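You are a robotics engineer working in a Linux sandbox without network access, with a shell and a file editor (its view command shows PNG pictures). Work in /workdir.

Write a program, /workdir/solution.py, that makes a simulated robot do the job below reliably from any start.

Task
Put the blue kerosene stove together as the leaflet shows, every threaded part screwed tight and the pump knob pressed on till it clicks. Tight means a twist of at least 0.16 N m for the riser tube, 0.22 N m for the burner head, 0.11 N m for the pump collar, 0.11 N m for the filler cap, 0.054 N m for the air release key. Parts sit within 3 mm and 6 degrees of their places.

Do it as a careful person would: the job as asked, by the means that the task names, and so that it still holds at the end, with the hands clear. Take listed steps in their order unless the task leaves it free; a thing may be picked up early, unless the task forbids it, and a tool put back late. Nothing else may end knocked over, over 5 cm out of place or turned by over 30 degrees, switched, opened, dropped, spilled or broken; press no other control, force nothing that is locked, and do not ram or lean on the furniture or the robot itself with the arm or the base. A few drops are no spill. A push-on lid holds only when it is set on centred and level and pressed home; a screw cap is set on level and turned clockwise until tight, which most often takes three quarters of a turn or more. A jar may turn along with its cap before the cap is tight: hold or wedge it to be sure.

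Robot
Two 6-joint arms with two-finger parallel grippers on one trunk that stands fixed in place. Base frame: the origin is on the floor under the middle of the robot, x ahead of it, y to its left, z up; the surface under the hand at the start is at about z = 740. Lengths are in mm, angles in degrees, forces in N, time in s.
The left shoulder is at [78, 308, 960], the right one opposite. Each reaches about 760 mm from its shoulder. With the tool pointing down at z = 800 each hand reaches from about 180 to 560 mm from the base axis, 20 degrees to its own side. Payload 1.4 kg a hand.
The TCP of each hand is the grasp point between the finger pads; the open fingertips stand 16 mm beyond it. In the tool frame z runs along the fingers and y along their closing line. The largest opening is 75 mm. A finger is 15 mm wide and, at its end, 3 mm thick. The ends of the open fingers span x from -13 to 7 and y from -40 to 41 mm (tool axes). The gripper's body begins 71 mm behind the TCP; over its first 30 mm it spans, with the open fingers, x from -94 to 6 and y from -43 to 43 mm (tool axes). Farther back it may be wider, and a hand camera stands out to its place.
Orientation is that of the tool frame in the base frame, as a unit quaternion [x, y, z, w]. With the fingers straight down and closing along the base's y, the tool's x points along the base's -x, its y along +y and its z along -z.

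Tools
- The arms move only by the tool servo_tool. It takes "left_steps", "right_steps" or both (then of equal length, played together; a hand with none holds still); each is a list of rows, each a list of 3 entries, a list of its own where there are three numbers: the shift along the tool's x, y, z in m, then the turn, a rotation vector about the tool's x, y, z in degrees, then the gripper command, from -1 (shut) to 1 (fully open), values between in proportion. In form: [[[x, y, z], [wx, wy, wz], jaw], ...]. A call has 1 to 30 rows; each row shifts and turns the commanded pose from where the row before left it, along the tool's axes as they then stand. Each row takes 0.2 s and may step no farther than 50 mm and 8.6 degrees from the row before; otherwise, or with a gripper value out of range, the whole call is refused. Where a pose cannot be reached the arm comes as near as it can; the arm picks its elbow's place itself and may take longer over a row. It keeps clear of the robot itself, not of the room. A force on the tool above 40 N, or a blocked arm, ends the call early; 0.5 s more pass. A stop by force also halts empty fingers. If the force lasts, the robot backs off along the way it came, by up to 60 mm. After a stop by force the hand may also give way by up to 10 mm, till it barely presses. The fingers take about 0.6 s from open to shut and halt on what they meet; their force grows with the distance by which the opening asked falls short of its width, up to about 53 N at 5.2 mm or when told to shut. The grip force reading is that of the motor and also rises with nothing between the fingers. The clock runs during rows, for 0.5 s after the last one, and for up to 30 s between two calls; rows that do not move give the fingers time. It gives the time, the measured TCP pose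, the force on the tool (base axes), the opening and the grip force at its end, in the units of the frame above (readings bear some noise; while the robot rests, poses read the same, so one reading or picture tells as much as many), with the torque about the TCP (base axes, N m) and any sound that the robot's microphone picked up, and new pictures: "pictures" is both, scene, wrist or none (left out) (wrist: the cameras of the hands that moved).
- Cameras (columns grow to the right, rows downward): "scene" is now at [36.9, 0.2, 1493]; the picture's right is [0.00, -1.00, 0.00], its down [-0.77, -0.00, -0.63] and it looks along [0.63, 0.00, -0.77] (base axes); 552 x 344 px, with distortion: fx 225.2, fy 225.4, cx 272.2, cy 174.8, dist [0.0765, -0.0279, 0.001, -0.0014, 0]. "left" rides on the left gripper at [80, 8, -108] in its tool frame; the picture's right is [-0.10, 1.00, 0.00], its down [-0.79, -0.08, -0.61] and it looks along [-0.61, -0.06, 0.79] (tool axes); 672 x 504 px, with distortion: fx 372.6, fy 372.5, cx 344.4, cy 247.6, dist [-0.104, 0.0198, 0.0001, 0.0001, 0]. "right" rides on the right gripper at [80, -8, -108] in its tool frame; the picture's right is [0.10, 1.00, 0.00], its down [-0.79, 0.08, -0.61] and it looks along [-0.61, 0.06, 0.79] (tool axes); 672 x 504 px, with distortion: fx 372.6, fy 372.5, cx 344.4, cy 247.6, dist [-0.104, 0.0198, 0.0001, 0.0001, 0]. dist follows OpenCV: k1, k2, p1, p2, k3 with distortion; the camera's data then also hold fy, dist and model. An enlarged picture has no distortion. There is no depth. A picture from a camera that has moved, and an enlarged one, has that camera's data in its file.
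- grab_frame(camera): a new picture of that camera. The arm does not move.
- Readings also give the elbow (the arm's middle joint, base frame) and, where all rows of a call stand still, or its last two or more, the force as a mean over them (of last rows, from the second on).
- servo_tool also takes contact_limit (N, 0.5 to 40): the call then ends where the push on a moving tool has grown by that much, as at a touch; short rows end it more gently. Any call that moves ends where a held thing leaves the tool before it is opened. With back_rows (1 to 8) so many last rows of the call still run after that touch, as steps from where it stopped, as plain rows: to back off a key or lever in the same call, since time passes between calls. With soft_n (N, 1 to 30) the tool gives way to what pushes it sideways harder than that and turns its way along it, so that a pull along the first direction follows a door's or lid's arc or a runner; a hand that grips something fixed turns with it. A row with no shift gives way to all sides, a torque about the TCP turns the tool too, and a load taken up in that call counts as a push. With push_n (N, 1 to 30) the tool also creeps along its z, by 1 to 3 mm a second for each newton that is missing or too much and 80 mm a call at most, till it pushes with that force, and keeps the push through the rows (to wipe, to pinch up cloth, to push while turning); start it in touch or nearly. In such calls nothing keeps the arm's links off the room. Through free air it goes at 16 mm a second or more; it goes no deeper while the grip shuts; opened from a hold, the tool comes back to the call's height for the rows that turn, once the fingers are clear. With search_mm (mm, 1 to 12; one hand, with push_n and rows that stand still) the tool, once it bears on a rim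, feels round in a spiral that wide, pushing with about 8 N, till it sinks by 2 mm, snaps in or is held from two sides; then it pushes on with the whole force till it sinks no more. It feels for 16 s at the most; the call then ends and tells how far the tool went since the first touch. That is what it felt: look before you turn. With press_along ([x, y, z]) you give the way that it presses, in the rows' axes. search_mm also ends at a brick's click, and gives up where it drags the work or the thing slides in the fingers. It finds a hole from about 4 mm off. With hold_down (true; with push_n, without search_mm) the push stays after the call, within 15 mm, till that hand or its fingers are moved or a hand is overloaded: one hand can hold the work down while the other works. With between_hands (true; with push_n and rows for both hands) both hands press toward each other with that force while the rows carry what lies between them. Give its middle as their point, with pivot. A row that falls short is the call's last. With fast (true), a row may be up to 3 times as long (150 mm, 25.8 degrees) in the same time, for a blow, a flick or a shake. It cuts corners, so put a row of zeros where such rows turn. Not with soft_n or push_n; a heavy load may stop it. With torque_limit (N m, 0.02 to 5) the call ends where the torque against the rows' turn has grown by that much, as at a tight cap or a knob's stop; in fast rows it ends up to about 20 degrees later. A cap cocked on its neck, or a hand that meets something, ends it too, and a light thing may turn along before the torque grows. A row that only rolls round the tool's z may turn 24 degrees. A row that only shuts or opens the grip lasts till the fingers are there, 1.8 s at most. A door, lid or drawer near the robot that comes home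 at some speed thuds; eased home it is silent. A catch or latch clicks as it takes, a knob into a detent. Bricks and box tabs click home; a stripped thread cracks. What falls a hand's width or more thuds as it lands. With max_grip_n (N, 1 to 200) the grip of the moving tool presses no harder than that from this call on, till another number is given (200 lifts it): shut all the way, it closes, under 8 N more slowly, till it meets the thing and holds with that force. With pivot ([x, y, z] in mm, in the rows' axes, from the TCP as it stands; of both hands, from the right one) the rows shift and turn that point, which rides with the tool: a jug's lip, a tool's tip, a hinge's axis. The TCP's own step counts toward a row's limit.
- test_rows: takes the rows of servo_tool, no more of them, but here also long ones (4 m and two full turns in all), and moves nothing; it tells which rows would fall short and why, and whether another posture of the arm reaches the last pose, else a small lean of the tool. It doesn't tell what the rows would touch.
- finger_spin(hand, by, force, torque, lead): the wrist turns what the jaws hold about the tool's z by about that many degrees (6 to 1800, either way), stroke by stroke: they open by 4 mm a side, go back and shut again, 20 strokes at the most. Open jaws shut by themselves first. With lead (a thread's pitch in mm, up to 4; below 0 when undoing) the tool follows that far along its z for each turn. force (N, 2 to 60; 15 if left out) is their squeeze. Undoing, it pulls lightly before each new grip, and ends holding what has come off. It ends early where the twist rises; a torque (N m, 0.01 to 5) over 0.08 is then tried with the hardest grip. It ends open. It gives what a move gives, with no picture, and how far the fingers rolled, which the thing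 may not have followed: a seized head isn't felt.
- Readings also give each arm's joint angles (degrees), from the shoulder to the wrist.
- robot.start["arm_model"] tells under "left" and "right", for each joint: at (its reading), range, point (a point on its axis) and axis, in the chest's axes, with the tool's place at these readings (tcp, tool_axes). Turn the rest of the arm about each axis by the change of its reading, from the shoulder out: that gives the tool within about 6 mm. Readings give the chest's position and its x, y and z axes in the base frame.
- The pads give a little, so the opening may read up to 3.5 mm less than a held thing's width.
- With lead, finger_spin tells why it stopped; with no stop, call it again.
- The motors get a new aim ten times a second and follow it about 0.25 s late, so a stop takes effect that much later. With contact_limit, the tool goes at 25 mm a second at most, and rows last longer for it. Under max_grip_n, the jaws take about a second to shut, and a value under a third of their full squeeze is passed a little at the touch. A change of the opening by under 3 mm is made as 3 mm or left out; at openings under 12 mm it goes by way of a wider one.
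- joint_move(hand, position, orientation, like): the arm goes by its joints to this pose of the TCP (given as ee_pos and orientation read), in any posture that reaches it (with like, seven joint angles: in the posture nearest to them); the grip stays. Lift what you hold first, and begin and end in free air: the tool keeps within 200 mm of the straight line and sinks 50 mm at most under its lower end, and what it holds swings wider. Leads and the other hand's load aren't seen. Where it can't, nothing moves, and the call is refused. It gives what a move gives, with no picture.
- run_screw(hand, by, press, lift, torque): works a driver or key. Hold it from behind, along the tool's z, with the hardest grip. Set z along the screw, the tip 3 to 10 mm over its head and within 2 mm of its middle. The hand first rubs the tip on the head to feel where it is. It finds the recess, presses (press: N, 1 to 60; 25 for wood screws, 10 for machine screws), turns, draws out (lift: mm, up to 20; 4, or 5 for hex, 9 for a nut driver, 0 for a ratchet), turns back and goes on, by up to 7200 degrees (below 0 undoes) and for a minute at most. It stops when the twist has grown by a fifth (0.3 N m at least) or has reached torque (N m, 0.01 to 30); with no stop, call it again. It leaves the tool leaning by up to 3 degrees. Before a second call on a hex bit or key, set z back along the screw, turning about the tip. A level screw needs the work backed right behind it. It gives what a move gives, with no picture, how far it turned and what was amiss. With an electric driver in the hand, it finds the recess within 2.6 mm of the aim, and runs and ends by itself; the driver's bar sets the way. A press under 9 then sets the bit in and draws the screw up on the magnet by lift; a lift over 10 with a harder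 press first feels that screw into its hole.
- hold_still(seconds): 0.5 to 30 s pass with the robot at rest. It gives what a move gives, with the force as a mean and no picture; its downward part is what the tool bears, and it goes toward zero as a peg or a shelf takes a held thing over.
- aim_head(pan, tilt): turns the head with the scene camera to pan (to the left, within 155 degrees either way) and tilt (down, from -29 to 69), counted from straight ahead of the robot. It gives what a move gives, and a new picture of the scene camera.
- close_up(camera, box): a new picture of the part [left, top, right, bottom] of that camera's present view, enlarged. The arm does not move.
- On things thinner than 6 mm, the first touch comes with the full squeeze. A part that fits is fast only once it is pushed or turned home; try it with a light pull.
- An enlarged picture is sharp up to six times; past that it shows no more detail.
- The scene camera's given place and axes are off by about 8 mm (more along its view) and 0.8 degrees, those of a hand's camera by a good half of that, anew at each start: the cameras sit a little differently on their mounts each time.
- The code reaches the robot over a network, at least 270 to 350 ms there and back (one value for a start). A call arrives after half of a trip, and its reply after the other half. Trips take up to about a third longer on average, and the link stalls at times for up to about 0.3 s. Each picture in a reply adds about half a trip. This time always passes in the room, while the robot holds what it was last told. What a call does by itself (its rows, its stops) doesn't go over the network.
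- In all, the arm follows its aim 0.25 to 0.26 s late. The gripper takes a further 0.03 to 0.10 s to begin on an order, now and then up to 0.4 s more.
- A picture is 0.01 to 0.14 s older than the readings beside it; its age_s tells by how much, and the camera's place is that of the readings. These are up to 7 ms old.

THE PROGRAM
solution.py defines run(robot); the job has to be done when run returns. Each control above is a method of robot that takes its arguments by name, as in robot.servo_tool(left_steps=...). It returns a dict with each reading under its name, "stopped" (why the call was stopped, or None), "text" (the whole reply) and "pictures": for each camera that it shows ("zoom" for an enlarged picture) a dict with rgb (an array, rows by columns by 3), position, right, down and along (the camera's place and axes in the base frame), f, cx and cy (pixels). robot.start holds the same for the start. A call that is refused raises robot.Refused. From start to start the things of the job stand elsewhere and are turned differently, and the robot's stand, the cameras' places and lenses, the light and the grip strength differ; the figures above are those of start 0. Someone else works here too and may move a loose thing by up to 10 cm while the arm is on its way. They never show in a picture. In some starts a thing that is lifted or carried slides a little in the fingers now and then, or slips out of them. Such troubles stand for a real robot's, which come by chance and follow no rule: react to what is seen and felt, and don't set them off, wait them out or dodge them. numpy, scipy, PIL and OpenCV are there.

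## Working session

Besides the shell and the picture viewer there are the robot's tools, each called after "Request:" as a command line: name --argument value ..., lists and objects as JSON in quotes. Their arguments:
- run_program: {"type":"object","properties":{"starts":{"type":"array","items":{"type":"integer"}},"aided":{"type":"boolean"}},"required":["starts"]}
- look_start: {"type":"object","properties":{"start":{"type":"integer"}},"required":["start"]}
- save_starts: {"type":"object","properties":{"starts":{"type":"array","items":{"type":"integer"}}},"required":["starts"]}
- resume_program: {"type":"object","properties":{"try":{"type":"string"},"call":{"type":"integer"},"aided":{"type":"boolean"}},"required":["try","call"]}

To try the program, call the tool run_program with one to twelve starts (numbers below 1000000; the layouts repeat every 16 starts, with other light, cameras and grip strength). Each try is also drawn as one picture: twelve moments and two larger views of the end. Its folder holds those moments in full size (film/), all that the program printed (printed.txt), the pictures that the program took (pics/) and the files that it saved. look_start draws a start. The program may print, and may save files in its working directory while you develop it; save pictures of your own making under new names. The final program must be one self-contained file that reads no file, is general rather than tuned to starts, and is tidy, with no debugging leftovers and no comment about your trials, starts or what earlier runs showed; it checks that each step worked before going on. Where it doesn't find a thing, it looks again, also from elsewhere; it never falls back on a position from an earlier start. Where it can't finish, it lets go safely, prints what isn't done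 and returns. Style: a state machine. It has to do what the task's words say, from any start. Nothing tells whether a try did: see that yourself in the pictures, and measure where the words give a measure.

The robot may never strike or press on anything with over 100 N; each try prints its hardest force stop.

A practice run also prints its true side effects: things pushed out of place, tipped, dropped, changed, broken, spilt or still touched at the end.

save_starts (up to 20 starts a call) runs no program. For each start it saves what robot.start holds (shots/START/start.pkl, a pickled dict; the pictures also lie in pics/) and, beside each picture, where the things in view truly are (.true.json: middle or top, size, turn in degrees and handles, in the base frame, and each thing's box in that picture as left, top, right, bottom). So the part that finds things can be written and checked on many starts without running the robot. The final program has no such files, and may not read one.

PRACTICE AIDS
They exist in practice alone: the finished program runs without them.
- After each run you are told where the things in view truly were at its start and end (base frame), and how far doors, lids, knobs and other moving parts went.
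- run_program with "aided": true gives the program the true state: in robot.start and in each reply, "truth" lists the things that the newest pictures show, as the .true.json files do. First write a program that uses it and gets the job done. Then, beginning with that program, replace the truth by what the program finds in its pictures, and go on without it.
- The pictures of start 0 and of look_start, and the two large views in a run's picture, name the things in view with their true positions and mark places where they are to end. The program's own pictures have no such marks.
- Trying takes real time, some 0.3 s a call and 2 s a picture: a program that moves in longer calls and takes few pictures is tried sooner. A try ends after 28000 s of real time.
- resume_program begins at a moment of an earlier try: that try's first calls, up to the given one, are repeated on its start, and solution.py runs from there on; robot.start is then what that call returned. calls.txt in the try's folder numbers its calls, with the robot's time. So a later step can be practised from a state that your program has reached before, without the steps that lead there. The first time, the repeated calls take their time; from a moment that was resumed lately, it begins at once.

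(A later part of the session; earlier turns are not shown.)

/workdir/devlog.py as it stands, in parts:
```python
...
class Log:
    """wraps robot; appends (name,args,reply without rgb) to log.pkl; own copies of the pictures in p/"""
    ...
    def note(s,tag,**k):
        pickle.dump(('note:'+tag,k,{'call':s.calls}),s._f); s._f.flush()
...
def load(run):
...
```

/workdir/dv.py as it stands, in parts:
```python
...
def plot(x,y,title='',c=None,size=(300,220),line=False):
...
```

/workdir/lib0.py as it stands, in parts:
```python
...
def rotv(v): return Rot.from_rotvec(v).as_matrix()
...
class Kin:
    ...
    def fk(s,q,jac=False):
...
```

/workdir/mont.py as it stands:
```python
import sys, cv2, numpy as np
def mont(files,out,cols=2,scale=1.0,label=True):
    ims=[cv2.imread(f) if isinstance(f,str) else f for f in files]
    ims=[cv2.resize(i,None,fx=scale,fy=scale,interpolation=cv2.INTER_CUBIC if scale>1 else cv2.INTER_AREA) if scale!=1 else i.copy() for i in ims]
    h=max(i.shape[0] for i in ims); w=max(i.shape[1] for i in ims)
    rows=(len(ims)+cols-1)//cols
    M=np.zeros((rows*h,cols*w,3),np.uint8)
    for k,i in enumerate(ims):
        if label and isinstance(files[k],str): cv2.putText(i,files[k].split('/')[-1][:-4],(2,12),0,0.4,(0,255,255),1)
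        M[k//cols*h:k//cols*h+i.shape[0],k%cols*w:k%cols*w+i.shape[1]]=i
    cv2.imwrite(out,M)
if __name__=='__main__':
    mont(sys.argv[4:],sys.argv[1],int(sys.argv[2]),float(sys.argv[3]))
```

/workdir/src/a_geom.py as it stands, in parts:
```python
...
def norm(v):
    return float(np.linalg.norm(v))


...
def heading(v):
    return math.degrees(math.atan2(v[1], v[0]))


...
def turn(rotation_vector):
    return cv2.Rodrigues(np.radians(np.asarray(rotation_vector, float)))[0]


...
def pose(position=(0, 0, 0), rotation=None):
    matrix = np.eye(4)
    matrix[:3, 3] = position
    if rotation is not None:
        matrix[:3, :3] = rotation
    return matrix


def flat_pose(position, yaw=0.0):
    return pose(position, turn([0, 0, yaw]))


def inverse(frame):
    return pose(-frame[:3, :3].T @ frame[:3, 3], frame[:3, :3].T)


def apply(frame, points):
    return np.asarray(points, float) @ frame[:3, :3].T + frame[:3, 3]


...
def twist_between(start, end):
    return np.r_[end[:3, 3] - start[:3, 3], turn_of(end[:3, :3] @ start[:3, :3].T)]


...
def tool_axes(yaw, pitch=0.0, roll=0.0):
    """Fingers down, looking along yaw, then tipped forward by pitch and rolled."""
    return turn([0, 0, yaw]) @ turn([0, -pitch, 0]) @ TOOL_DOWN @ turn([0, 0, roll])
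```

View /workdir/start0/pics/000_scene.png

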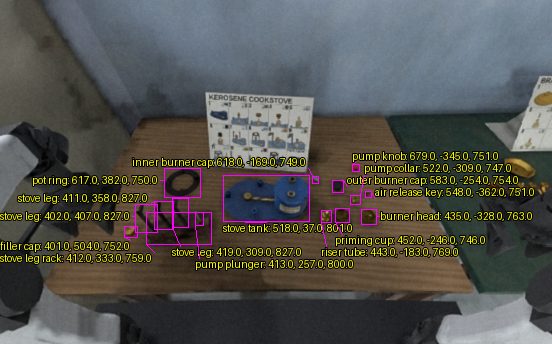

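```bash
cd /workdir && ls runs runs/* | head -100; ls v | head -80; cat fit_tank.py; cat shots/0/pics/*scene.true.json | head -c 2500
```

```text
runs:
002_start0
003_start0
004_start0
005_start0
006_start0
007_start0
008_start0
009_start0

runs/002_start0:
calls.txt
film
film.png
pics
printed.txt
solution.py

runs/003_start0:
calls.txt
film
film.png
pics
printed.txt
solution.py

runs/004_start0:
calls.txt
film
film.png
pics
printed.txt
solution.py

runs/005_start0:
calls.txt
film
film.png
log.pkl
pics
printed.txt
solution.py

runs/006_start0:
calls.txt
film
film.png
log.pkl
p
pics
printed.txt
solution.py

runs/007_start0:
calls.txt
film
film.png
log.pkl
p
pics
printed.txt
solution.py

runs/008_start0:
calls.txt
film
film.png
log.pkl
p
pics
printed.txt
solution.py

runs/009_start0:
calls.txt
film
film.png
log.pkl
p
pics
printed.txt
solution.py
a.png
b.png
from dv import *
import pickle
P0=dict(R1=94,R2=69,d=163,tp=3,rc=63,hc=105,rs=64.5,hs=4,sr=77.5,sz=43,so=8.5,sot=8.5,si=4.6,sit=4.6,rb=15,zb=30,rst=4,zst=39,rp=4.5,zp=16,nx=164,ny=-31,nr=12,ni=8,nz=117,px=164,py=30,pr=12,pi=8.5,pz=122)
def build(p):
    g=type('o',(),p)
    a=math.degrees(math.acos((g.R1-g.R2)/g.d))
    out=[g.R1*toward(t)[:2] for t in np.linspace(a,360-a,50)]+[vec(g.d,0)+g.R2*toward(t)[:2] for t in np.linspace(-a,a,34)]
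    S=[prism(out,0,g.tp,BLUE,uprights=False),
       Lathe([(g.rc,g.tp),(g.rc,g.hc-g.hs),(g.rs,g.hc-g.hs),(g.rs,g.hc),(0,g.hc)],BLUE,(g.d,0,0),rims=[2,3]),
       Lathe([(g.rb,g.tp),(g.rb,g.zb),(0,g.zb)],BRASS),
       Lathe([(g.rst,g.zb),(g.rst,g.zst),(0,g.zst)],BRASS,rims=[]),
       prism([(g.rp*math.cos(t),g.rp*math.sin(t)) for t in np.arange(8)*np.pi/4+np.pi/8],g.rb-1,g.d-g.rc+1,BRASS,pose((0,0,g.zp),turn([0,90,0]))),
       Lathe([(g.nr,g.hc),(g.nr,g.nz),(0,g.nz)],BRASS,(g.nx,g.ny,0)),
       Lathe([(g.ni,g.nz),(g.ni,g.nz+.02),(0,g.nz+.02)],GREY,(g.nx,g.ny,0),rims=[1]),
       Lathe([(g.pr,g.hc),(g.pr,g.pz),(0,g.pz)],BRASS,(g.px,g.py,0)),
       Lathe([(g.pi,g.pz),(g.pi,g.pz+.02),(0,g.pz+.02)],HOLE,(g.px,g.py,0),rims=[1])]
    for t in(60,180,300):
        F=flat_pose(g.sr*toward(t),t)
        S+=[block((-g.so,g.so),(-g.sot,g.sot),(g.tp,g.sz),BLUE,F),block((-g.si,g.si),(-g.sit,g.sit),(g.sz,g.sz+.02),HOLE,F)]
    return S
def fingermask(v,E):
    if v.cam=='scene': return np.ones(len(E.pixels),bool)
    r=v.rays(E.pixels)@v.frame[:3,:3]; x=r[:,0]/r[:,2];y=r[:,1]/r[:,2]
    return ~(y>-0.18+1.2*np.abs(x))&(y<0.28)
def alledges(S,v,T,steps):
    eye=apply(inverse(T),v.eye)
    return np.concatenate([s.edges(eye,st)[0] for s,st in zip(S,steps)])
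def posefit(vs,S,T,sched,mask=fingermask):
    for span,blurs in sched:
        Es=[Edges(v,S,T,[],T[2,3],span*v.focal[0]/372 if v.cam!='scene' else span,6) for v in vs]
        Ms=[mask(v,E) for v,E in zip(vs,Es)]
        F=T.copy(); c=apply(T,[80,0,40])
        for b in blurs:
            A=np.diag(1/vec(10,10,10,4,4,4)**2);y=-A@twist_between(pose(c),pose(c)@inverse(pose(c))@F@inverse(T)@pose(c))*0
            for v,E,M in zip(vs,Es,Ms):
                if not len(M): continue
                k=v.focal[0]/372 if v.cam!='scene' else 1
                s0=E.shift(F); t,w=E.targets(s0,b*k); w=w*M/(b*k)**2*np.where(E.outline,1,0.3)
                Jm=np.array([(E.shift(nudged(F,e*0.01,c))-s0)/0.01 for e in np.eye(6)]).T
                A=A+Jm.T@(Jm*w[:,None]);y=y+Jm.T@(w*(t-s0))
            F=nudged(F,np.linalg.solve(A,y),c)
        D=T@inverse(F)
        for v in vs: v.frame=D@v.frame
def groups(V):
    G=[]
    for v in V:
        if G and G[-1][0].cam==v.cam and norm(G[-1][0].told[:3,3]-v.told[:3,3])<1: G[-1].append(v)
        else: G.append([v])
    return G
def bundle(G,p,T,free,build=build,mask=fingermask,span=6,blur=2.0,iters=3,prior=None):
    for it in range(iters):
        S=build(p); Sp=[build({**p,k:p[k]+1e-4}) for k in free]; n=len(free)
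        A=np.eye(n+6*len(G))*1e-3;y=np.zeros(len(A)); A[:n,:n]+=np.eye(n)*0.5; ss=sw=0
        for k,(val,sd) in (prior or {}).items():
            i=free.index(k);A[i,i]+=1/sd**2;y[i]+=(val-p[k])/sd**2
        for gi,vs in enumerate(G):
            for v in vs:
                E=Edges(v,S,T,[],T[2,3],span,4)
                if not len(E.pixels): continue
                eye=apply(inverse(T),v.eye); steps=[max(4*norm(s.middle-eye)/v.focal[0],.3) for s in S]
                t,w=E.targets(np.zeros(len(E.pixels)),blur); w=w*mask(v,E)*np.where(E.outline,1,.5)
                N=len(alledges(S,v,T,steps)); Jm=np.zeros((len(t),len(A)))
                for i,s in enumerate(Sp):
                    L=alledges(s,v,T,steps)
                    if len(L)==N: Jm[:,i]=((v.project(apply(T,L[E.index]))-E.pixels)*E.normals).sum(1)/1e-4
                for i,e in enumerate(np.eye(6)): Jm[:,n+6*gi+i]=E.shift(nudged(T,e*.01))/.01
                A+=Jm.T@(Jm*w[:,None]);y+=Jm.T@(w*t);ss+=(w*t*t).sum();sw+=w.sum()
        x=np.linalg.solve(A,y); sd=np.sqrt(np.diag(np.linalg.inv(A)))
        for i,k in enumerate(free): p[k]+=x[i]
        for gi,vs in enumerate(G):
            D=T@inverse(nudged(T,x[n+6*gi:n+6*gi+6]))
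            for v in vs: v.frame=D@v.frame
        print('rms',round(math.sqrt(ss/sw),3),int(sw))
    print(', '.join(f'{k}={p[k]:.2f}' for k in p))
    return p
if __name__=='__main__':
    V=views(5)[3:]; G=groups(V); T=flat_pose(vec(518,37,740)-68.5*toward(-97),-97); p=dict(P0); S=build(p)
    for vs in G:
        posefit(vs[:1] if vs[0].cam!='scene' else vs[1:],S,T,[(40,[20,15,12,10,8]),(16,[8,6,4,3])])
        f=vs[0].frame if vs[0].cam!='scene' else vs[1].frame
        for v in vs: v.frame=f
        posefit(vs,S,T,[(8,[4,3,2,2])])
        print(vs[0].cam,twist_between(vs[0].told,vs[0].frame))
    free=list(p)
    p=bundle(G,p,T,free,span=12,blur=5,iters=3,prior={'R1':(94,.01)})
    p=bundle(G,p,T,free,span=6,blur=2,iters=4,prior={'R1':(94,.01)})
    for vs in G: print(vs[0].cam,twist_between(vs[0].told,vs[0].frame))
    S=build(p)
    mont([draw(v,[Edges(v,S,T,[],740,6)],1.4) for v in (V[1],V[2],V[10],V[-1])],'v/a.png',2,1)
{"time_s": 0.0, "things": [{"name": "stove tank", "centre": [518.0, 37.0, 801.0], "size": [325.0, 188.0, 122.0], "yaw": -97.0, "tilt": 0, "foot_top_z": [740.0, 862.0], "box": [223, 175, 309, 221]}, {"name": "priming cup", "centre": [452.0, -246.0, 746.0], "size": [50.0, 48.0, 13.0], "yaw": -87.0, "tilt": 0, "foot_top_z": [740.0, 753.0], "box": [335, 208, 349, 222]}, {"name": "inner burner cap", "centre": [618.0, -169.0, 749.0], "size": [22.0, 22.0, 18.0], "yaw": -102.0, "tilt": 0, "foot_top_z": [740.0, 758.0], "box": [312, 176, 318, 183]}, {"name": "outer burner cap", "centre": [583.0, -254.0, 754.0], "size": [41.0, 41.0, 28.0], "yaw": -79.0, "tilt": 0, "foot_top_z": [740.0, 768.0], "box": [332, 180, 343, 192]}, {"name": "stove leg", "centre": [402.0, 407.0, 827.0], "size": [37.0, 8.0, 154.0], "yaw": -170.0, "tilt": 1, "foot_top_z": [749.0, 904.0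], "box": [135, 204, 157, 232]}, {"name": "stove leg", "centre": [411.0, 358.0, 827.0], "size": [37.0, 8.0, 154.0], "yaw": -170.0, "tilt": 1, "foot_top_z": [749.0, 904.0], "box": [154, 201, 173, 229]}, {"name": "stove leg", "centre": [419.0, 309.0, 827.0], "size": [37.0, 8.0, 154.0], "yaw": -170.0, "tilt": 1, "foot_top_z": [749.0, 904.0], "box": [172, 198, 188, 227]}, {"name": "pot ring", "centre": [617.0, 382.0, 750.0], "size": [140.0, 140.0, 20.0], "yaw": -77.0, "tilt": 0, "foot_top_z": [740.0, 760.0], "box": [164, 168, 200, 197]}, {"name": "pump plunger", "centre": [413.0, 257.0, 800.0], "size": [15.0, 15.0, 100.0], "yaw": -80.0, "tilt": 0, "foot_top_z": [750.0, 850.0], "box": [195, 212, 203, 225]}, {"name": "riser tube", "centre": [443.0, -183.0, 769.0], "size": [26.0, 29.0, 57.0], "yaw": -75.0, "tilt": 0, "foot_top_z": [740.0, 797.0], "box": [321, 210, 331, 222]}, {"name": "burner head", "centre": [435.0, -328.0, 763.0], "size": [50.0, 50.0, 46.0], "yaw": -77.0, "tilt": 0, "foot_top_z": [740.0, 786.0], "box": [361, 209, 376, 224]}, {"name": "pump collar", "centre": [522.0, -309.0, 747.0], "size": [32.0, 32.0, 15.0], "yaw": -69.0, "tilt": 0, "foot_top_z": [740.0, 755.0], "box": [350, 195, 360, 204]}, {"name": "pump knob", "centre": [679.0, -345.0, 751.0], "size": [26.0, 26.0, 22.0], "yaw": -121.0, "tilt": 0, "foot_top_z": [740.0, 762.0], "box": [352, 164, 359, 171]}, {"name": "filler cap", "centre": [401.0, 504.0, 752.0], "size": [33.0, 33.0, 24.0], "yaw": -72.0, "tilt": 0, "foot_top_z": [740.0, 764.0], "box": [124, 226, 137, 237]}, {"name": "air release key", "centre": [548.0, -362.0, 751.0], "size": [24.0, 15
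```

```bash
cd /workdir && ls runs/002_start0/pics runs/003_start0/pics runs/004_start0/pics runs/005_start0/pics | grep png | tr '\n' ' '; cat runs/002_start0/solution.py; cat runs/003_start0/solution.py; cat runs/004_start0/solution.py
```

```text
000_left.png 000_right.png 000_scene.png 001_zoom.png 002_zoom.png 003_zoom.png 004_zoom.png 005_zoom.png 006_zoom.png 007_zoom.png 008_zoom.png 000_left.png 000_right.png 000_scene.png 000_left.png 000_right.png 000_scene.png 002_scene.png 003_zoom.png 004_zoom.png 007_scene.png 008_zoom.png 009_zoom.png 012_scene.png 013_zoom.png 014_zoom.png 017_scene.png 018_zoom.png 019_zoom.png 022_scene.png 023_zoom.png 024_zoom.png 000_left.png 000_right.png 000_scene.png 002_left.png 003_zoom.png 005_zoom.png 007_left.png 008_zoom.png 010_zoom.png 012_left.png 013_zoom.png 014_zoom.png 018_right.png 020_zoom.png 021_zoom.png 023_right.png 024_zoom.png 025_zoom.png 028_scene.png 029_zoom.png 030_zoom.png 031_zoom.png import numpy as np, pickle
def run(robot):
    s=robot.start
    print({k:(v if k not in('pictures',) else list(v)) for k,v in s.items()})
    print([m for m in dir(robot) if not m.startswith('_')])
    r=robot.close_up(camera='scene',box=[200,85,320,175])
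    print(r['text'])
    print({k:(v if k!='rgb' else v.shape) for k,v in r['pictures']['zoom'].items()})
    r=robot.close_up(camera='scene',box=[200,88,260,130])
    r=robot.close_up(camera='scene',box=[255,88,315,130])
    r=robot.close_up(camera='scene',box=[200,128,260,172])
    r=robot.close_up(camera='scene',box=[255,128,315,172])
    r=robot.close_up(camera='scene',box=[215,160,320,230])
    r=robot.close_up(camera='scene',box=[305,155,395,230])
    r=robot.close_up(camera='scene',box=[115,160,220,250])
import numpy as np, os, sys, time
def run(robot):
    print(os.getcwd(), os.listdir('.'), sys.version, os.path.exists('/workdir/mont.py'), os.cpu_count())
    def sh(r,h='right'):
        print(r['time_s'],r[h+'_ee_pos'],r[h+'_orientation'],r[h+'_wrist_force'],r[h+'_wrist_torque'],r[h+'_joint angles'],r['stopped'])
    sh(robot.start)
    Z=[[0,0,0],[0,0,0],1]
    r=robot.servo_tool(right_steps=[Z]*3); sh(r); print(r['text']); print([k for k in r])
    for i in range(2):
        r=robot.servo_tool(right_steps=[Z]*3); sh(r)
    r=robot.servo_tool(right_steps=[[[-0.015,0.02,0.005],[0,0,0],1]]*10); sh(r)
    for i in range(3):
        r=robot.servo_tool(right_steps=[Z]*3); sh(r)
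    for i in range(8):
        r=robot.servo_tool(right_steps=[[[0,0.001,0],[0,0,0],1]]); sh(r)
    for i in range(8):
        r=robot.servo_tool(right_steps=[[[0,-0.001,0],[0,0,0],1]]); sh(r)
    for i in range(8):
        r=robot.servo_tool(right_steps=[[[0,0,0.002],[0,0,0],1]]); sh(r)
    for i in range(8):
        r=robot.servo_tool(right_steps=[[[0,0,-0.002],[0,0,0],1]]); sh(r)
    r=robot.test_rows(right_steps=[[[-0.3,0,0],[0,0,0],1]]); print(r['text'])
    r=robot.hold_still(seconds=1); print(r['text'])
import sys; sys.path.insert(0,'/workdir')
from lib0 import *
def run(robot):
    L=Hand(robot,'left');R=Hand(robot,'right')
    tr={t['name']:np.array(t['centre']) for t in robot.start['truth']}
    # look at the right hand from the head
    for yaw,tilt,roll,jaw in[(30,0,0,1),(30,0,100,1),(30,0,-60,-0.3),(60,70,0,1),(60,70,90,-1)]:
        p=[340,-130,930] if tilt==0 else [420,60,1030]
        R.go(pose(ori(yaw,tilt,roll),p),jaw,hold=3)
        T=tcp(R.last,'right');print(T[:3,3],R.q())
        pic=robot.grab_frame(camera='scene')['pictures']['scene']
        zoomat(robot,'scene',pic,(T@[0,0,-50,1])[:3],3)
        zoomat(robot,'scene',pic,(T@[0,0,-10,1])[:3],6)
```

```bash
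cd /workdir && P=runs/002_start0/pics; python3 mont.py v/a.png 3 1 $P/002_zoom.png $P/003_zoom.png $P/004_zoom.png $P/005_zoom.png $P/006_zoom.png $P/007_zoom.png $P/008_zoom.png; P=runs/005_start0/pics; python3 mont.py v/b.png 3 0.8 $P/002_left.png $P/007_left.png $P/012_left.png $P/018_right.png $P/023_right.png $P/013_zoom.png
```

```text
(no output)
```

View /workdir/v/a.png

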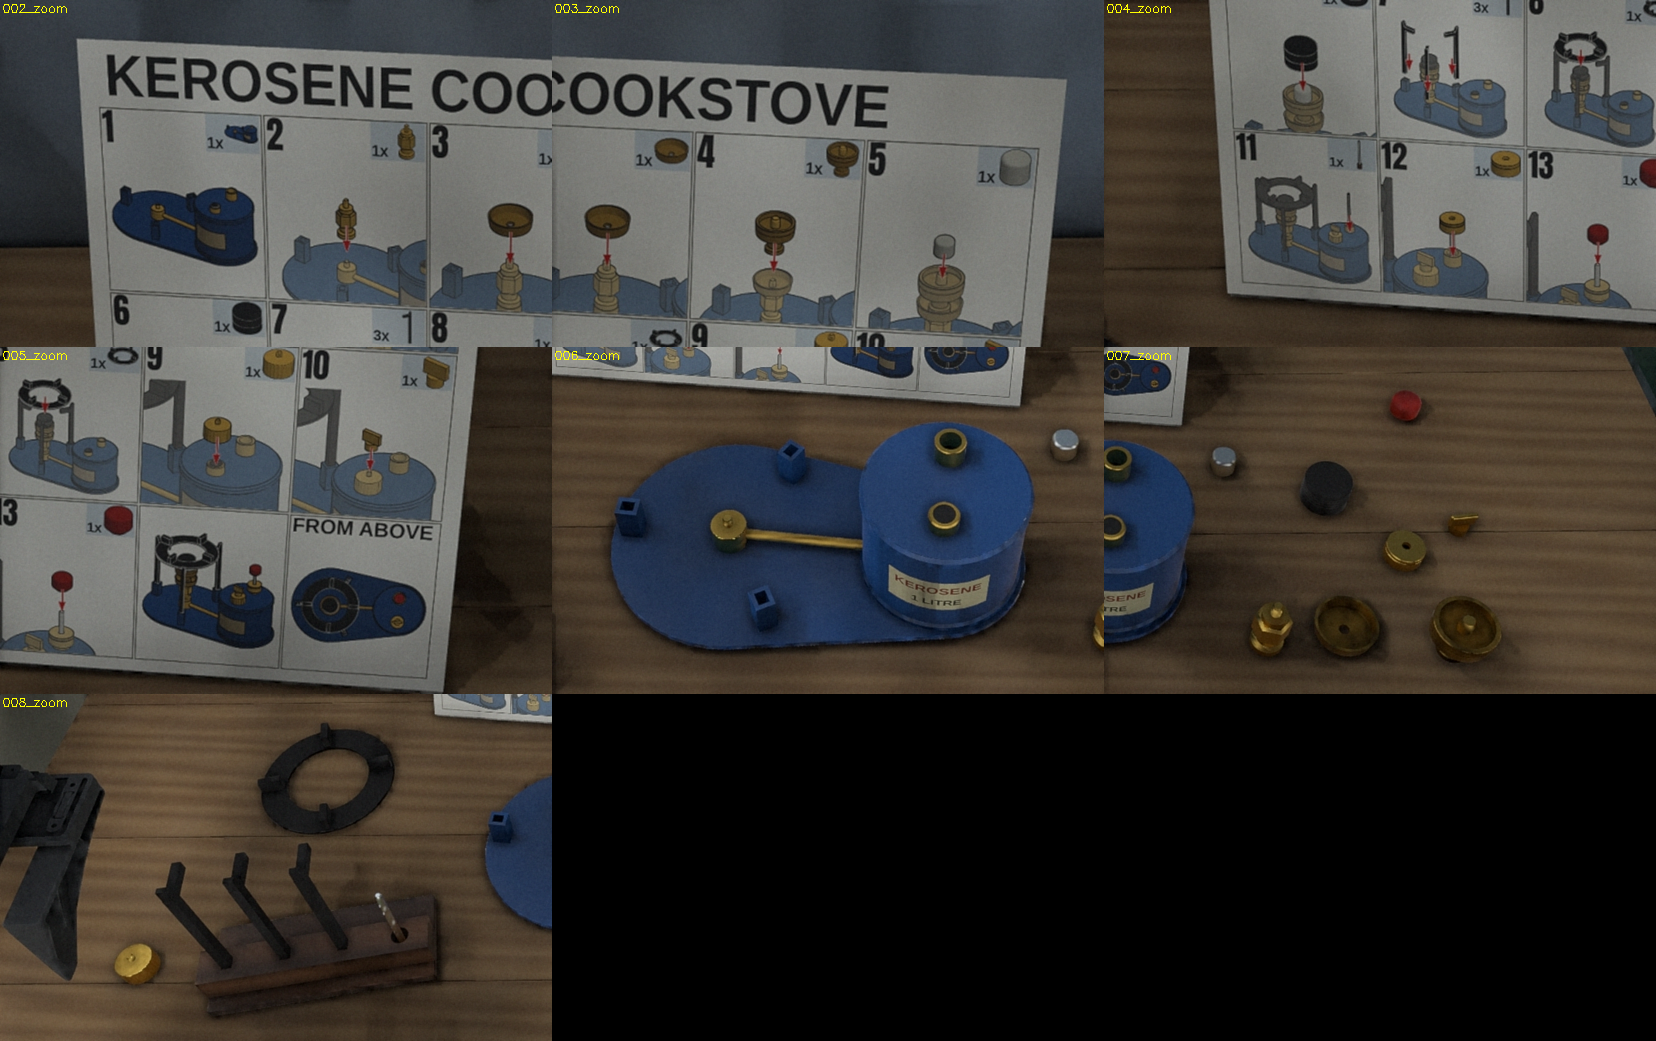

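View /workdir/v/b.png

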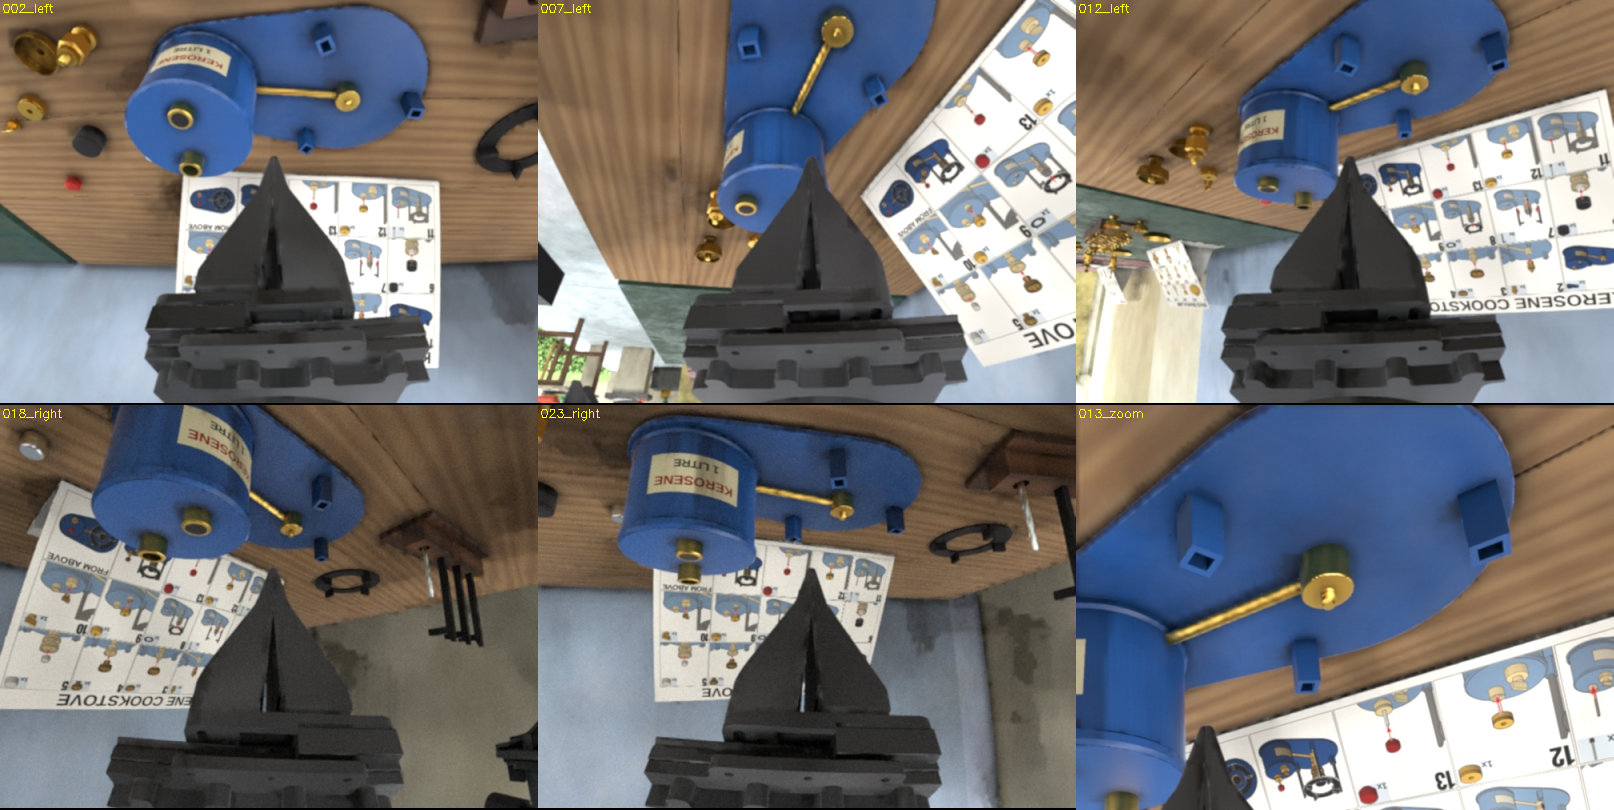

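```bash
cd /workdir && python3 -c "
import pickle,numpy as np,json,glob
from lib0 import *
for s in (0,5):
  st=pickle.load(open(f'shots/{s}/start.pkl','rb'))
  for h in ('left','right'):
    k=Kin(st,h); q=np.array([0,0,90,90,90,0.])
    R=np.eye(3);t=np.zeros(3)
    Rs=rotv(k.a*np.radians(q-k.at)[:,None])
    print(s,h,k.rng.ravel())
    for i in range(6):
        print('  ',R@k.p[i]+t,(R@k.a[i]*1000).round()/1000)
        t=t+R@(k.p[i]-Rs[i]@k.p[i]);R=R@Rs[i]
    print(k.fk(q)[:3].ravel(), st['chest position'])
print(st['arm_model']['left'])
for s in range(16):
  print([t['foot_top_z'][0] for t in json.load(open(glob.glob(f'shots/{s}/pics/*scene.true.json')[0]))['things'] if t['name']=='stove tank'],end='')
"; cat an2.py
```

```text
0 left [-148.  173.  -88.  118.    2.  175.  -88.   88.    2.  178. -118.  118.]
   [ 59.9 299.9 919.2] [ 0.  0. -1.]
   [ 79.9  299.83 960.1 ] [0. 1. 0.]
   [  79.93  299.84 1224.11] [ 0.  1. -0.]
   [ 324.91  299.81 1284.11] [0. 1. 0.]
   [ 364.39  299.85 1210.14] [ 1. -0. -0.]
   [ 324.89  299.88 1174.8 ] [-0.  0.  1.]
[  -1.      0.     -0.    280.93    0.      1.     -0.    299.93    0.     -0.     -1.   1043.82] [-0.1, -0.1, 960.1]
0 right [-148.  173.  -88.  118.    2.  175.  -88.   88.    2.  178. -118.  118.]
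   [  59.9 -300.1  919.2] [0. 0. 1.]
   [  79.94 -300.05  960.1 ] [-0.  1.  0.]
   [  79.89 -300.11 1224.07] [-0.  1. -0.]
   [ 324.9  -300.12 1284.1 ] [-0.  1.  0.]
   [ 364.39 -300.1  1210.09] [-1. -0.  0.]
   [ 324.91 -300.11 1174.79] [-0. -0. -1.]
[  -1.     -0.     -0.    280.91   -0.      1.     -0.   -300.12    0.     -0.     -1.   1043.78] [-0.1, -0.1, 960.1]
5 left [-148.  173.  -88.  118.    2.  175.  -88.   88.    2.  178. -118.  118.]
   [ 59.9 299.8 919.1] [ 0.  0. -1.]
   [ 79.9  299.79 960.  ] [-0.  1.  0.]
   [  79.92  299.73 1224.05] [-0.  1. -0.]
   [ 324.91  299.83 1284.01] [-0.  1. -0.]
   [ 364.37  299.84 1209.99] [ 1.  0. -0.]
   [ 324.9   299.77 1174.66] [ 0. -0.  1.]
[  -1.      0.     -0.    280.89    0.      1.      0.    299.82    0.      0.     -1.   1043.66] [-0.1, -0.2, 960.0]
5 right [-148.  173.  -88.  118.    2.  175.  -88.   88.    2.  178. -118.  118.]
   [  59.9 -300.2  919.1] [0. 0. 1.]
   [  79.96 -300.18  960.  ] [-0.  1.  0.]
   [  79.87 -300.19 1223.98] [-0.  1. -0.]
   [ 324.9  -300.12 1284.02] [-0.  1. -0.]
   [ 364.42 -300.24 1210.02] [-1. -0. -0.]
   [ 324.9  -300.15 1174.72] [ 0.  0. -1.]
[  -1.      0.     -0.    280.85    0.      1.      0.   -300.18    0.      0.     -1.   1043.67] [-0.1, -0.2, 960.0]
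{'at': [-25.17, 6.21, 0.0, 95.61, 79.8, 91.2, -24.44], 'range': [[-148.0, 173.0], [-88.0, 118.0], [0.0, 0.0], [2.0, 175.0], [-88.0, 88.0], [2.0, 178.0], [-118.0, 118.0]], 'point': [[60.0, 300.0, -40.9], [78.1, 308.5, 0.0], [78.1, 308.5, 0.0], [104.0, 320.6, 262.5], [332.1, 427.9, 271.0], [365.9, 443.8, 195.9], [329.0, 427.2, 161.7]], 'axis': [[0.0, 0.0, -1.0], [-0.4253, 0.905, 0.0], [0.0, 0.0, 0.0], [-0.4253, 0.905, 0.0], [-0.4253, 0.905, 0.0], [0.9047, 0.4252, -0.0283], [0.0346, -0.007, 0.9994]], 'slides': [False, False, False, False, False, False, False], 'tcp': [280.5, 427.6, 32.3], 'tool_axes': [[-0.9993, -0.0125, 0.0345], [-0.0123, 0.9999, 0.0074], [-0.0346, 0.007, -0.9994]]}
[740.0][740.0][740.0][740.0][740.0][740.0][740.0][740.0][740.0][740.0][740.0][740.0][740.0][740.0][740.0][740.0]from dv import *
from lib0 import Kin,J
from scipy.optimize import least_squares
import pickle
S0=pickle.load(open('/workdir/shots/0/start.pkl','rb'))
O=[];last=None
for n,k,r in load(8):
    if 'left_joint angles' in r: last=r
    if n=='note:obs': k['qr']=np.array(last[k['h']+'_joint angles'])[J]; O.append(k)
C=vec(382,41,740)
def grav(K,q):
    # crude gravity torques from point masses at elbow, wrist, hand
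    T,Jm=K.fk(q,True); a=Jm[3:].T; t=np.zeros(6)
    r=np.radians; up=264*math.sin(r(q[1])); fo=252*math.sin(r(q[1]+q[2]-13.8))
    h=(T[:3,:3]@[-44,0,-120]+T[:3,3]); P=T[:3,3]-np.cross(Jm[:3].T,a)*0
    for j in range(1,6): t[j]=1.2*(Jm[2,j]+np.cross(a[j],h-T[:3,3])[2])
    t[1]+=1.3*-(up+fo*0.6)-1.0*up*0.7; t[2]+=-1.3*fo*0.6
    return t*9.8e-3
for h in('left','right'):
    K=Kin(S0,h); o=[x for x in O if x['h']==h and x['sup']>0.7]
    print(h,len(o),'q(ik)-q(read)',np.mean([x['q']-x['qr'] for x in o],0),np.std([x['q']-x['qr'] for x in o],0))
    for x in o: x['g']=grav(K,x['q']); x['s']=np.tanh((x['qc']-x['q'])/0.3)
    blocks=dict(off=(6,3),tool=(6,3),tank=(6,2),grav=(6,.3),back=(6,.5),gain=(6,.03),ecc=(12,1),base=(6,2))
    for use in(['off'],['off','tool'],['off','tool','back'],['off','tool','grav'],['off','tool','grav','back'],['off','tool','base','back'],['off','tool','back','gain'],['off','tool','back','grav','ecc']):
        use=['tank']+use
        def unpack(v):
            d={k:np.zeros(n) for k,(n,s) in blocks.items()};i=0
            for k in use: d[k]=v[i:i+blocks[k][0]]*blocks[k][1];i+=blocks[k][0]
            return d
        def res(v,raw=False):
            d=unpack(v);out=[]
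            for x in o:
                q=x['q']; qq=q+d['off']+d['grav']*x['g']+d['back']*x['s']+d['gain']*(q-[45,20,90,70,90,0])+d['ecc'][:6]*np.sin(np.radians(q))+d['ecc'][6:]*np.cos(np.radians(q))
                T=nudged(K.fk(qq)@nudged(np.eye(4),d['tool']),d['base'],vec(0,0,900))
                out.append(twist_between(T,nudged(x['true'],d['tank']*[1,1,.05,.02,.02,.3],C)))
            out=np.array(out)
            return out if raw else np.r_[(out/[.3,.3,.3,.1,.1,.1]).ravel(),v]
        s=least_squares(res,np.zeros(sum(blocks[k][0] for k in use)))
        print(use[1:],res(s.x,True).std(0))
        if len(use)>=5 or len(use)==3: print('     ',{k:list(np.round(v,2).tolist()) for k,v in unpack(s.x).items() if k in use})
```

```bash
cd /workdir && cat > src/d_chain.py <<'EOF'
from c_models import *


# ---------------------------------------------------------------------------
# Kinematics. Joints: swivel, shoulder, elbow, wrist pitch, wrist yaw, roll
# ---------------------------------------------------------------------------

SHOULDER, UPPER_ARM, FOREARM, WRIST, HAND = vec(20, 0, 0), vec(0, 0, 264), vec(245, 0, 60), 74.0, vec(44, 0, 166.3)
LOWEST, HIGHEST = vec(-140, -80, 24, -84, -84, -114), vec(140, 112, 168, 84, 84, 114)


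def link_frames(base, joints):
    """The frames at the six joints and the tool's frame."""
    swivel, shoulder, elbow, pitch, yaw, roll = joints
    frames = [flat_pose(base, swivel)]
    for offset, rotation in ((SHOULDER, turn([0, shoulder, 0])), (UPPER_ARM, turn([0, elbow - 90, 0])),
                             (FOREARM, turn([0, pitch - 90, 0])), (-UP * WRIST, turn([yaw, 0, 0])),
                             (0 * UP, TOOL_DOWN @ turn([0, 0, roll])), (HAND, None)):
        frames.append(frames[-1] @ pose(offset, rotation))
    return frames


def tool_at(base, joints):
    return link_frames(base, joints)[-1]


def joints_for(base, tool):
    """The joints that give this tool pose, or None where it lies beyond the stretched arm."""
    wrist = apply(tool, -HAND) - base
    swivel = heading(wrist)
    axes = turn([0, 0, -swivel]) @ tool[:3, :3] @ TOOL_DOWN
    tilt = math.atan2(axes[0, 2], axes[2, 2])
    yaw = -math.degrees(math.asin(np.clip(axes[1, 2], -1, 1)))
    roll = -math.degrees(math.atan2(axes[1, 0], axes[1, 1]))
    out, up = math.hypot(*wrist[:2]) + WRIST * math.sin(tilt) - SHOULDER[0], wrist[2] + WRIST * math.cos(tilt)
    upper, fore = norm(UPPER_ARM), norm(FOREARM)
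    cosine = (out * out + up * up - upper ** 2 - fore ** 2) / (2 * upper * fore)
    if abs(cosine) > 1:
        return None
    bend = math.acos(cosine)
    shoulder = math.degrees(math.atan2(out, up) - math.atan2(fore * math.sin(bend), upper + fore * math.cos(bend)))
    elbow = math.degrees(bend + math.atan2(FOREARM[2], FOREARM[0]))
    return vec(swivel, shoulder, elbow, math.degrees(tilt) + 180 - shoulder - elbow, yaw, roll)


def joint_slack(joints):
    """How many degrees the joints stand inside their working ranges."""
    return -90.0 if joints is None else float(np.minimum(joints - LOWEST, HIGHEST - joints).min())


def joint_twists(base, joints, point):
    """Per joint, the motion of a point on the tool (mm per radian) and the joint's axis."""
    frames = link_frames(base, joints)
    axes = np.array([frame[:3, column] for frame, column in zip(frames, (2, 1, 1, 1, 0, 2))])
    return np.cross(axes, point - np.array([frame[:3, 3] for frame in frames[:6]])), axes
EOF
cat > t1.py <<'EOF'
import sys; sys.path.insert(0,'src')
from d_chain import *
from devlog import load
np.set_printoptions(precision=2,suppress=True,linewidth=170)
L=load(8); D={'left':[],'right':[]}
print(L[5][2]['left_orientation'],L[5][2]['left_ee_pos'],L[5][2]['left_joint angles'], L[5][2]['left_wrist_force'],L[5][2]['left_wrist_torque'],L[5][2]['left_grip_width'],L[-2][2].get('time_s'))
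for n,k,r in L:
    for h,s in(('left',1),('right',-1)):
        if h+'_ee_pos' in r:
            T=pose(r[h+'_ee_pos'],Rotation.from_quat(r[h+'_orientation']).as_matrix())
            base=vec(59.9,300*s-.1,960.1); q=joints_for(base,T)
            j=np.array(r[h+'_joint angles'])[[0,1,3,4,5,6]]; j[4]-=90; j*=[-s,1,1,1,s,-s]
            D[h].append(np.r_[q-j,norm(twist_between(T,tool_at(base,q)))])
for h in D: print(np.mean(D[h],0),np.std(D[h],0))
EOF
python3 t1.py; tail -3 runs/008_start0/calls.txt; cat runs/009_start0/solution.py; cat runs/009_start0/printed.txt | head -70
```

```text
[0.964, 0.265, 0.003, 0.01] [415.7, 35.2, 959.1] [42.0, 35.3, 0.0, 63.1, 80.5, 89.7, -107.2] [-2.7, 3.6, -1.0] [-0.1, -0.05, 0.06] 74.9 394.2
[ 0.02  0.    0.01 -0.02 -0.01  0.04  0.  ] [0.04 0.06 0.08 0.07 0.05 0.07 0.  ]
[ 0.02  0.03 -0.03 -0.01 -0.02  0.05  0.  ] [0.04 0.05 0.07 0.07 0.05 0.07 0.  ]
187 392.5 s grab_frame
188 394.2 s servo_tool
189 401.1 s servo_tool
import sys; sys.path.insert(0,'/workdir')
from exp import *
import pickle
def run(robot):
    robot=Log(robot); S0=pickle.load(open('/workdir/shots/0/start.pkl','rb'))
    H=Hand(robot,'left',S0)
    T=flat_pose(vec(382,41,740)-68.3*toward(-70),-70)
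    H.M=mount_of(S0,H.h)
    P=pose([340,120,860],tool_axes(-45))
    H.last=robot.joint_move(hand=H.h,position=list(P[:3,3]+[0,0,30]),orientation=list(Rotation.from_matrix(P[:3,:3]).as_quat()))
    H.cmd=shifted(P,[0,0,30]);H.qc=H.k.ik(P,H.q()); H.go(P,1,hold=4); q0=H.qc.copy()
    amp=vec(1.2,2.5,-2.5,2.2,2.2,2.0)
    wave=np.r_[np.linspace(0,1,7)[1:],np.linspace(1,-1,21)[1:],np.linspace(-1,1,21)[1:],np.linspace(1,0,6)[1:],0,0]
    for a in wave:
        H.goq([q0+amp*a]*2)
        true,f,pic=see_tank(H,T,reach=15)
        robot.note('obs',h=H.h,qc=H.qc,q=H.q(),true=true,sup=f.support,F=H.last[H.h+'_wrist_force'],Tq=H.last[H.h+'_wrist_torque'])
    # decaying dither
    rng=np.random.default_rng(1)
    for i in range(12):
        q=q0+rng.uniform(-1,1,6)*amp
        H.goq([q]*3); e0=H.q()-q
        w=vec(.5,1.5,1.3,1.1,1,.8); n=(12,24)[i%2]; per=(1,2,3)[i%3]
        H.goq([q+w*(-1)**(k//per)*(2.5-2.0*k/n) for k in range(n)]+[q]*2)
        print(n,per,e0,H.q()-q,H.last['left_ee_pos']-H.cmd[:3,3])
left mount [-1.05 -1.36 -6.23  0.16  0.05 -0.13] 0.4500272235288404
Traceback (most recent call last):
  File "solution.py", line 24, in run
    H.goq([q+w*(-1)**(k//per)*(2.5-2.0*k/n) for k in range(n)]+[q]*2)
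    ~~~~~^^^^^^^^^^^^^^^^^^^^^^^^^^^^^^^^^^^^^^^^^^^^^^^^^^^^^^^^^^^^
  File "/workdir/lib0.py", line 68, in goq
    return s.send(s.rows([s.k.fk(q) for q in qs],jaw),**k)
           ~~~~~~^^^^^^^^^^^^^^^^^^^^^^^^^^^^^^^^^^^^^^^^^
  File "/workdir/lib0.py", line 56, in send
    s.last=s.r.servo_tool(**{s.h+'_steps':rows[i:i+30]},**k)
           ~~~~~~~~~~~~~~^^^^^^^^^^^^^^^^^^^^^^^^^^^^^^^^^^^
  File "/workdir/devlog.py", line 22, in g
    r=f(**k); s._rec(name,k,r); return r
Refused: row 1 steps farther than a row can; nothing moved
```

```bash
cd /workdir && cat > src/e_arm.py <<'EOF'
from d_chain import *

SIDES = {'left': 1, 'right': -1}
STIFFNESS = vec(80, 80, 80, 10, 10, 10) * 1000 * math.pi / 180
USUAL_FRICTION = vec(0.5, 1.7, 1.3, 1.1, 1.0, 0.8)


def read_pose(reply, side):
    return pose(reply[side + '_ee_pos'], Rotation.from_quat(reply[side + '_orientation']).as_matrix())


class Drive:
    """Moves the joints of one arm along given paths, leading each joint by the friction that it has shown."""

    def __init__(self, robot, side):
        self.robot, self.side, self.sign = robot, side, SIDES[side]
        model = robot.start['arm_model'][side]
        self.base = vec(*model['point'][0][:2], model['point'][1][2]) + robot.start['chest position']
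        self.joints = None
        self.play = np.zeros(6)
        self.read(robot.start)
        self.aim = tool_at(self.base, self.joints)
        self.order = self.joints.copy()
        self.sag, self.friction = np.zeros(6), USUAL_FRICTION.copy()
        self.jaw = 75.0

    def read(self, reply):
        self.reply = reply
        angles = np.array(reply[self.side + '_joint angles'])[[0, 1, 3, 4, 5, 6]] - vec(0, 0, 0, 0, 90, 0)
        angles *= vec(-self.sign, 1, 1, 1, self.sign, -self.sign)
        tool = tool_at(self.base, angles)
        shifts, axes = joint_twists(self.base, angles, tool[:3, 3])
        slopes = np.vstack([np.radians(shifts.T) * 0.5, axes.T * 0.8, np.eye(6)])
        gap = twist_between(tool, read_pose(reply, self.side)) * vec(0.5, 0.5, 0.5, 0.8, 0.8, 0.8)
        joints = angles + np.linalg.lstsq(slopes, np.r_[gap, np.zeros(6)], rcond=None)[0]
        if self.joints is not None:
            self.play = np.clip(self.play + (joints - self.joints) / 0.15, -1, 1)
        self.joints = joints
        self.width = reply[self.side + '_grip_width']

    def orders(self, path, load=0):
        """Motor orders that take the joints along path, and the way in which each joint last has to go."""
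        orders, order, at, way = [], self.order, self.joints, np.zeros(6)
        for joints in path:
            moving = abs(joints - at) > 0.04
            way = np.where(moving, np.sign(joints - at), way)
            order = np.where(way != 0, joints + self.sag + way * self.friction + load, order)
            at = np.where(moving, joints, at)
            orders.append(order)
        return orders, way

    def rows(self, orders, jaw=None):
        rows = []
        self.jaw = self.jaw if jaw is None else jaw
        for order in orders:
            step = twist_between(self.aim, tool_at(self.base, order))
            count = int(max(norm(step[:3]) / 46, norm(step[3:]) / 8)) + 1
            for part in np.linspace(self.order, order, count + 1)[1:]:
                aim = tool_at(self.base, part)
                step = twist_between(np.eye(4), inverse(self.aim) @ aim)
                rows.append([(step[:3] / 1000).tolist(), step[3:].tolist(), float(np.clip(self.jaw / 37.5 - 1, -1, 1))])
                self.aim = aim
            self.order = order
        return rows

    def send(self, orders, jaw=None, **options):
        rows = self.rows(orders, jaw)
        for first in range(0, len(rows), 30):
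            self.read(self.robot.servo_tool(**{self.side + '_steps': rows[first:first + 30]}, **options))
        return self.reply

    def follow(self, path, jaw=None, rest=1, **options):
        before = self.joints
        orders, way = self.orders(path)
        self.send(orders + [orders[-1]] * rest, jaw, **options)
        self.learn(way, path[-1], before)

    def learn(self, way, goal, before):
        miss = (goal - self.joints) * (way != 0)
        self.sag += 0.4 * miss
        self.friction = np.clip(self.friction + 0.4 * miss * way, 0.3 * USUAL_FRICTION, 2 * USUAL_FRICTION)
EOF
cat > solution.py <<'EOF'
import sys; sys.path.insert(0,'/workdir'); sys.path.insert(0,'/workdir/src')
from e_arm import *
from devlog import Log
import time
np.set_printoptions(precision=2,suppress=True,linewidth=170)
def run(robot):
    robot=Log(robot)
    A=Drive(robot,'right')
    q0=joints_for(A.base,pose([330,-60,930],tool_axes(40)))
    A.follow(np.linspace(A.joints,q0,14)[1:])
    print(A.joints-q0,A.order-A.joints)
    # raw staircase: small steps of orders
    base=A.order.copy()
    for tag,step,n in (('fine',0.08,45),('mid',0.3,14)):
      for d in (1,-1):
        for i in range(n*(2 if d<0 else 1)):
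            A.send([A.order+d*step*vec(1,1,-1,1,1,1)])
            robot.note(tag,order=A.order,q=A.joints)
    # approach repeatability
    for n,back in ((2,1.0),(4,1.0),(3,0.5),(4,2)):
        for i in range(8):
            g=q0+i*0.07
            w=vec(1,1,-1,1,1,1)
            A.send([g-w*(back+USUAL_FRICTION)]*2+list(np.linspace(g+w*(USUAL_FRICTION-back),g+w*USUAL_FRICTION,n+1))+[g+w*USUAL_FRICTION])
            robot.note(f'app{n}_{back}',order=A.order,q=A.joints)
    for i in range(3):
        A.read(robot.hold_still(seconds=3)); robot.note('creep',order=A.order,q=A.joints)
    rng=np.random.default_rng(0)
    for i in range(12):
        g=q0+rng.uniform(-1,1,6)
        n=(10,20)[i%2]; per=(1,2)[i//2%2]
        A.send([g+USUAL_FRICTION*(-1)**(k//per)*(1.9-1.2*k/n) for k in range(n)]+[g]*2)
        robot.note(f'dith{n}_{per}',order=A.order,q=A.joints)
EOF
```

```text
(no output)
```

Request:
run_program --starts '[0]'

```text
start 0: the program ran to its end; ended at 361 s after 229 calls; force stops 0; side effects: none; picture: runs/010_start0/film.png
truly, at the start (base frame, mm): stove tank middle [518.0, 37.0, 801.0], turned -97.0 degrees; priming cup middle [452.0, -246.0, 746.0], turned -87.0 degrees; inner burner cap middle [618.0, -169.0, 749.0], turned -102.0 degrees; outer burner cap middle [583.0, -254.0, 754.0], turned -79.0 degrees; stove leg middle [402.0, 407.0, 827.0], turned -170.0 degrees; stove leg middle [411.0, 358.0, 827.0], turned -170.0 degrees; stove leg middle [419.0, 309.0, 827.0], turned -170.0 degrees; pot ring middle [617.0, 382.0, 750.0], turned -77.0 degrees; pump plunger middle [413.0, 257.0, 800.0], turned -80.0 degrees; riser tube middle [443.0, -183.0, 769.0], turned -75.0 degrees; burner head middle [435.0, -328.0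, 763.0], turned -77.0 degrees; pump collar middle [522.0, -309.0, 747.0], turned -69.0 degrees; pump knob middle [679.0, -345.0, 751.0], turned -121.0 degrees; filler cap middle [401.0, 504.0, 752.0], turned -72.0 degrees; air release key middle [548.0, -362.0, 751.0], turned -83.0 degrees; stove leg rack middle [412.0, 333.0, 759.0], turned -80.0 degrees
truly, at the end (base frame, mm): stove tank middle [518.0, 37.0, 801.0], turned -97.0 degrees; priming cup middle [452.0, -246.0, 746.0], turned -87.0 degrees; inner burner cap middle [618.0, -169.0, 749.0], turned -102.0 degrees; outer burner cap middle [583.0, -254.0, 754.0], turned -79.0 degrees; stove leg middle [402.0, 407.0, 827.0], turned -170.0 degrees; stove leg middle [411.0, 358.0, 827.0], turned -170.0 degrees; stove leg middle [419.0, 309.0, 827.0], turned -170.0 degrees; pot ring middle [617.0, 382.0, 750.0], turned -77.0 degrees; pump plunger middle [413.0, 257.0, 800.0], turned -80.0 degrees; riser tube middle [443.0, -183.0, 769.0], turned -75.0 degrees; burner head middle [435.0, -328.0, 763.0], turned -77.0 degrees; filler cap middle [401.0, 504.0, 752.0], turned -72.0 degrees; stove leg rack middle [412.0, 333.0, 759.0], turned -80.0 degrees
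[ 0.75  0.08  0.81 -0.6   0.27  0.04] [-0.25  1.62 -2.11 -0.5   0.73  0.76]
```

```bash
cd /workdir && cat > t1.py <<'EOF'
from dv import *
L=load(10); N={}
for n,k,r in L:
    if n.startswith('note:'): N.setdefault(n[5:],[]).append(np.r_[k['order'],k['q']])
ims=[]
for t in('fine','mid'):
    a=np.array(N[t])
    for j in range(6): ims.append(plot(a[:,j],a[:,6+j],f'{t} j{j}',line=True,size=(270,260)))
mont(ims,'v/a.png',6)
for t in N:
    if t in('fine','mid'): continue
    a=np.array(N[t]); d=a[:,:6]-a[:,6:]
    print(t,d.mean(0),d.std(0))
    if t=='creep': print(d)
EOF
python3 t1.py
```

```text
app2_1.0 [ 0.31  1.5  -2.04  1.56  1.35  0.97] [0.09 0.12 0.19 0.12 0.11 0.05]
app4_1.0 [ 0.25  1.39 -1.93  1.44  1.23  0.86] [0.06 0.2  0.29 0.2  0.09 0.12]
app3_0.5 [ 0.14  1.43 -2.03  1.57  1.15  0.74] [0.06 0.13 0.18 0.12 0.08 0.1 ]
app4_2 [ 0.2   1.5  -2.12  1.67  1.18  1.01] [0.08 0.15 0.23 0.23 0.08 0.16]
creep [ 0.25  1.29 -1.76  1.43  1.13  0.77] [0.03 0.02 0.07 0.02 0.   0.01]
[[ 0.29  1.3  -1.85  1.45  1.13  0.79]
 [ 0.25  1.31 -1.77  1.44  1.13  0.77]
 [ 0.22  1.25 -1.67  1.4   1.12  0.75]]
dith10_1 [-0.14 -0.17 -0.81  0.47  0.01  0.02] [0.04 0.13 0.05 0.05 0.1  0.08]
dith20_1 [-0.06 -0.19 -0.92  0.43 -0.05 -0.01] [0.06 0.12 0.17 0.04 0.05 0.07]
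dith10_2 [-0.15 -0.01 -0.74  0.44  0.01  0.05] [0.01 0.16 0.27 0.06 0.03 0.09]
dith20_2 [-0.17 -0.19 -0.85  0.45 -0.07  0.07] [0.05 0.12 0.18 0.08 0.06 0.04]
```

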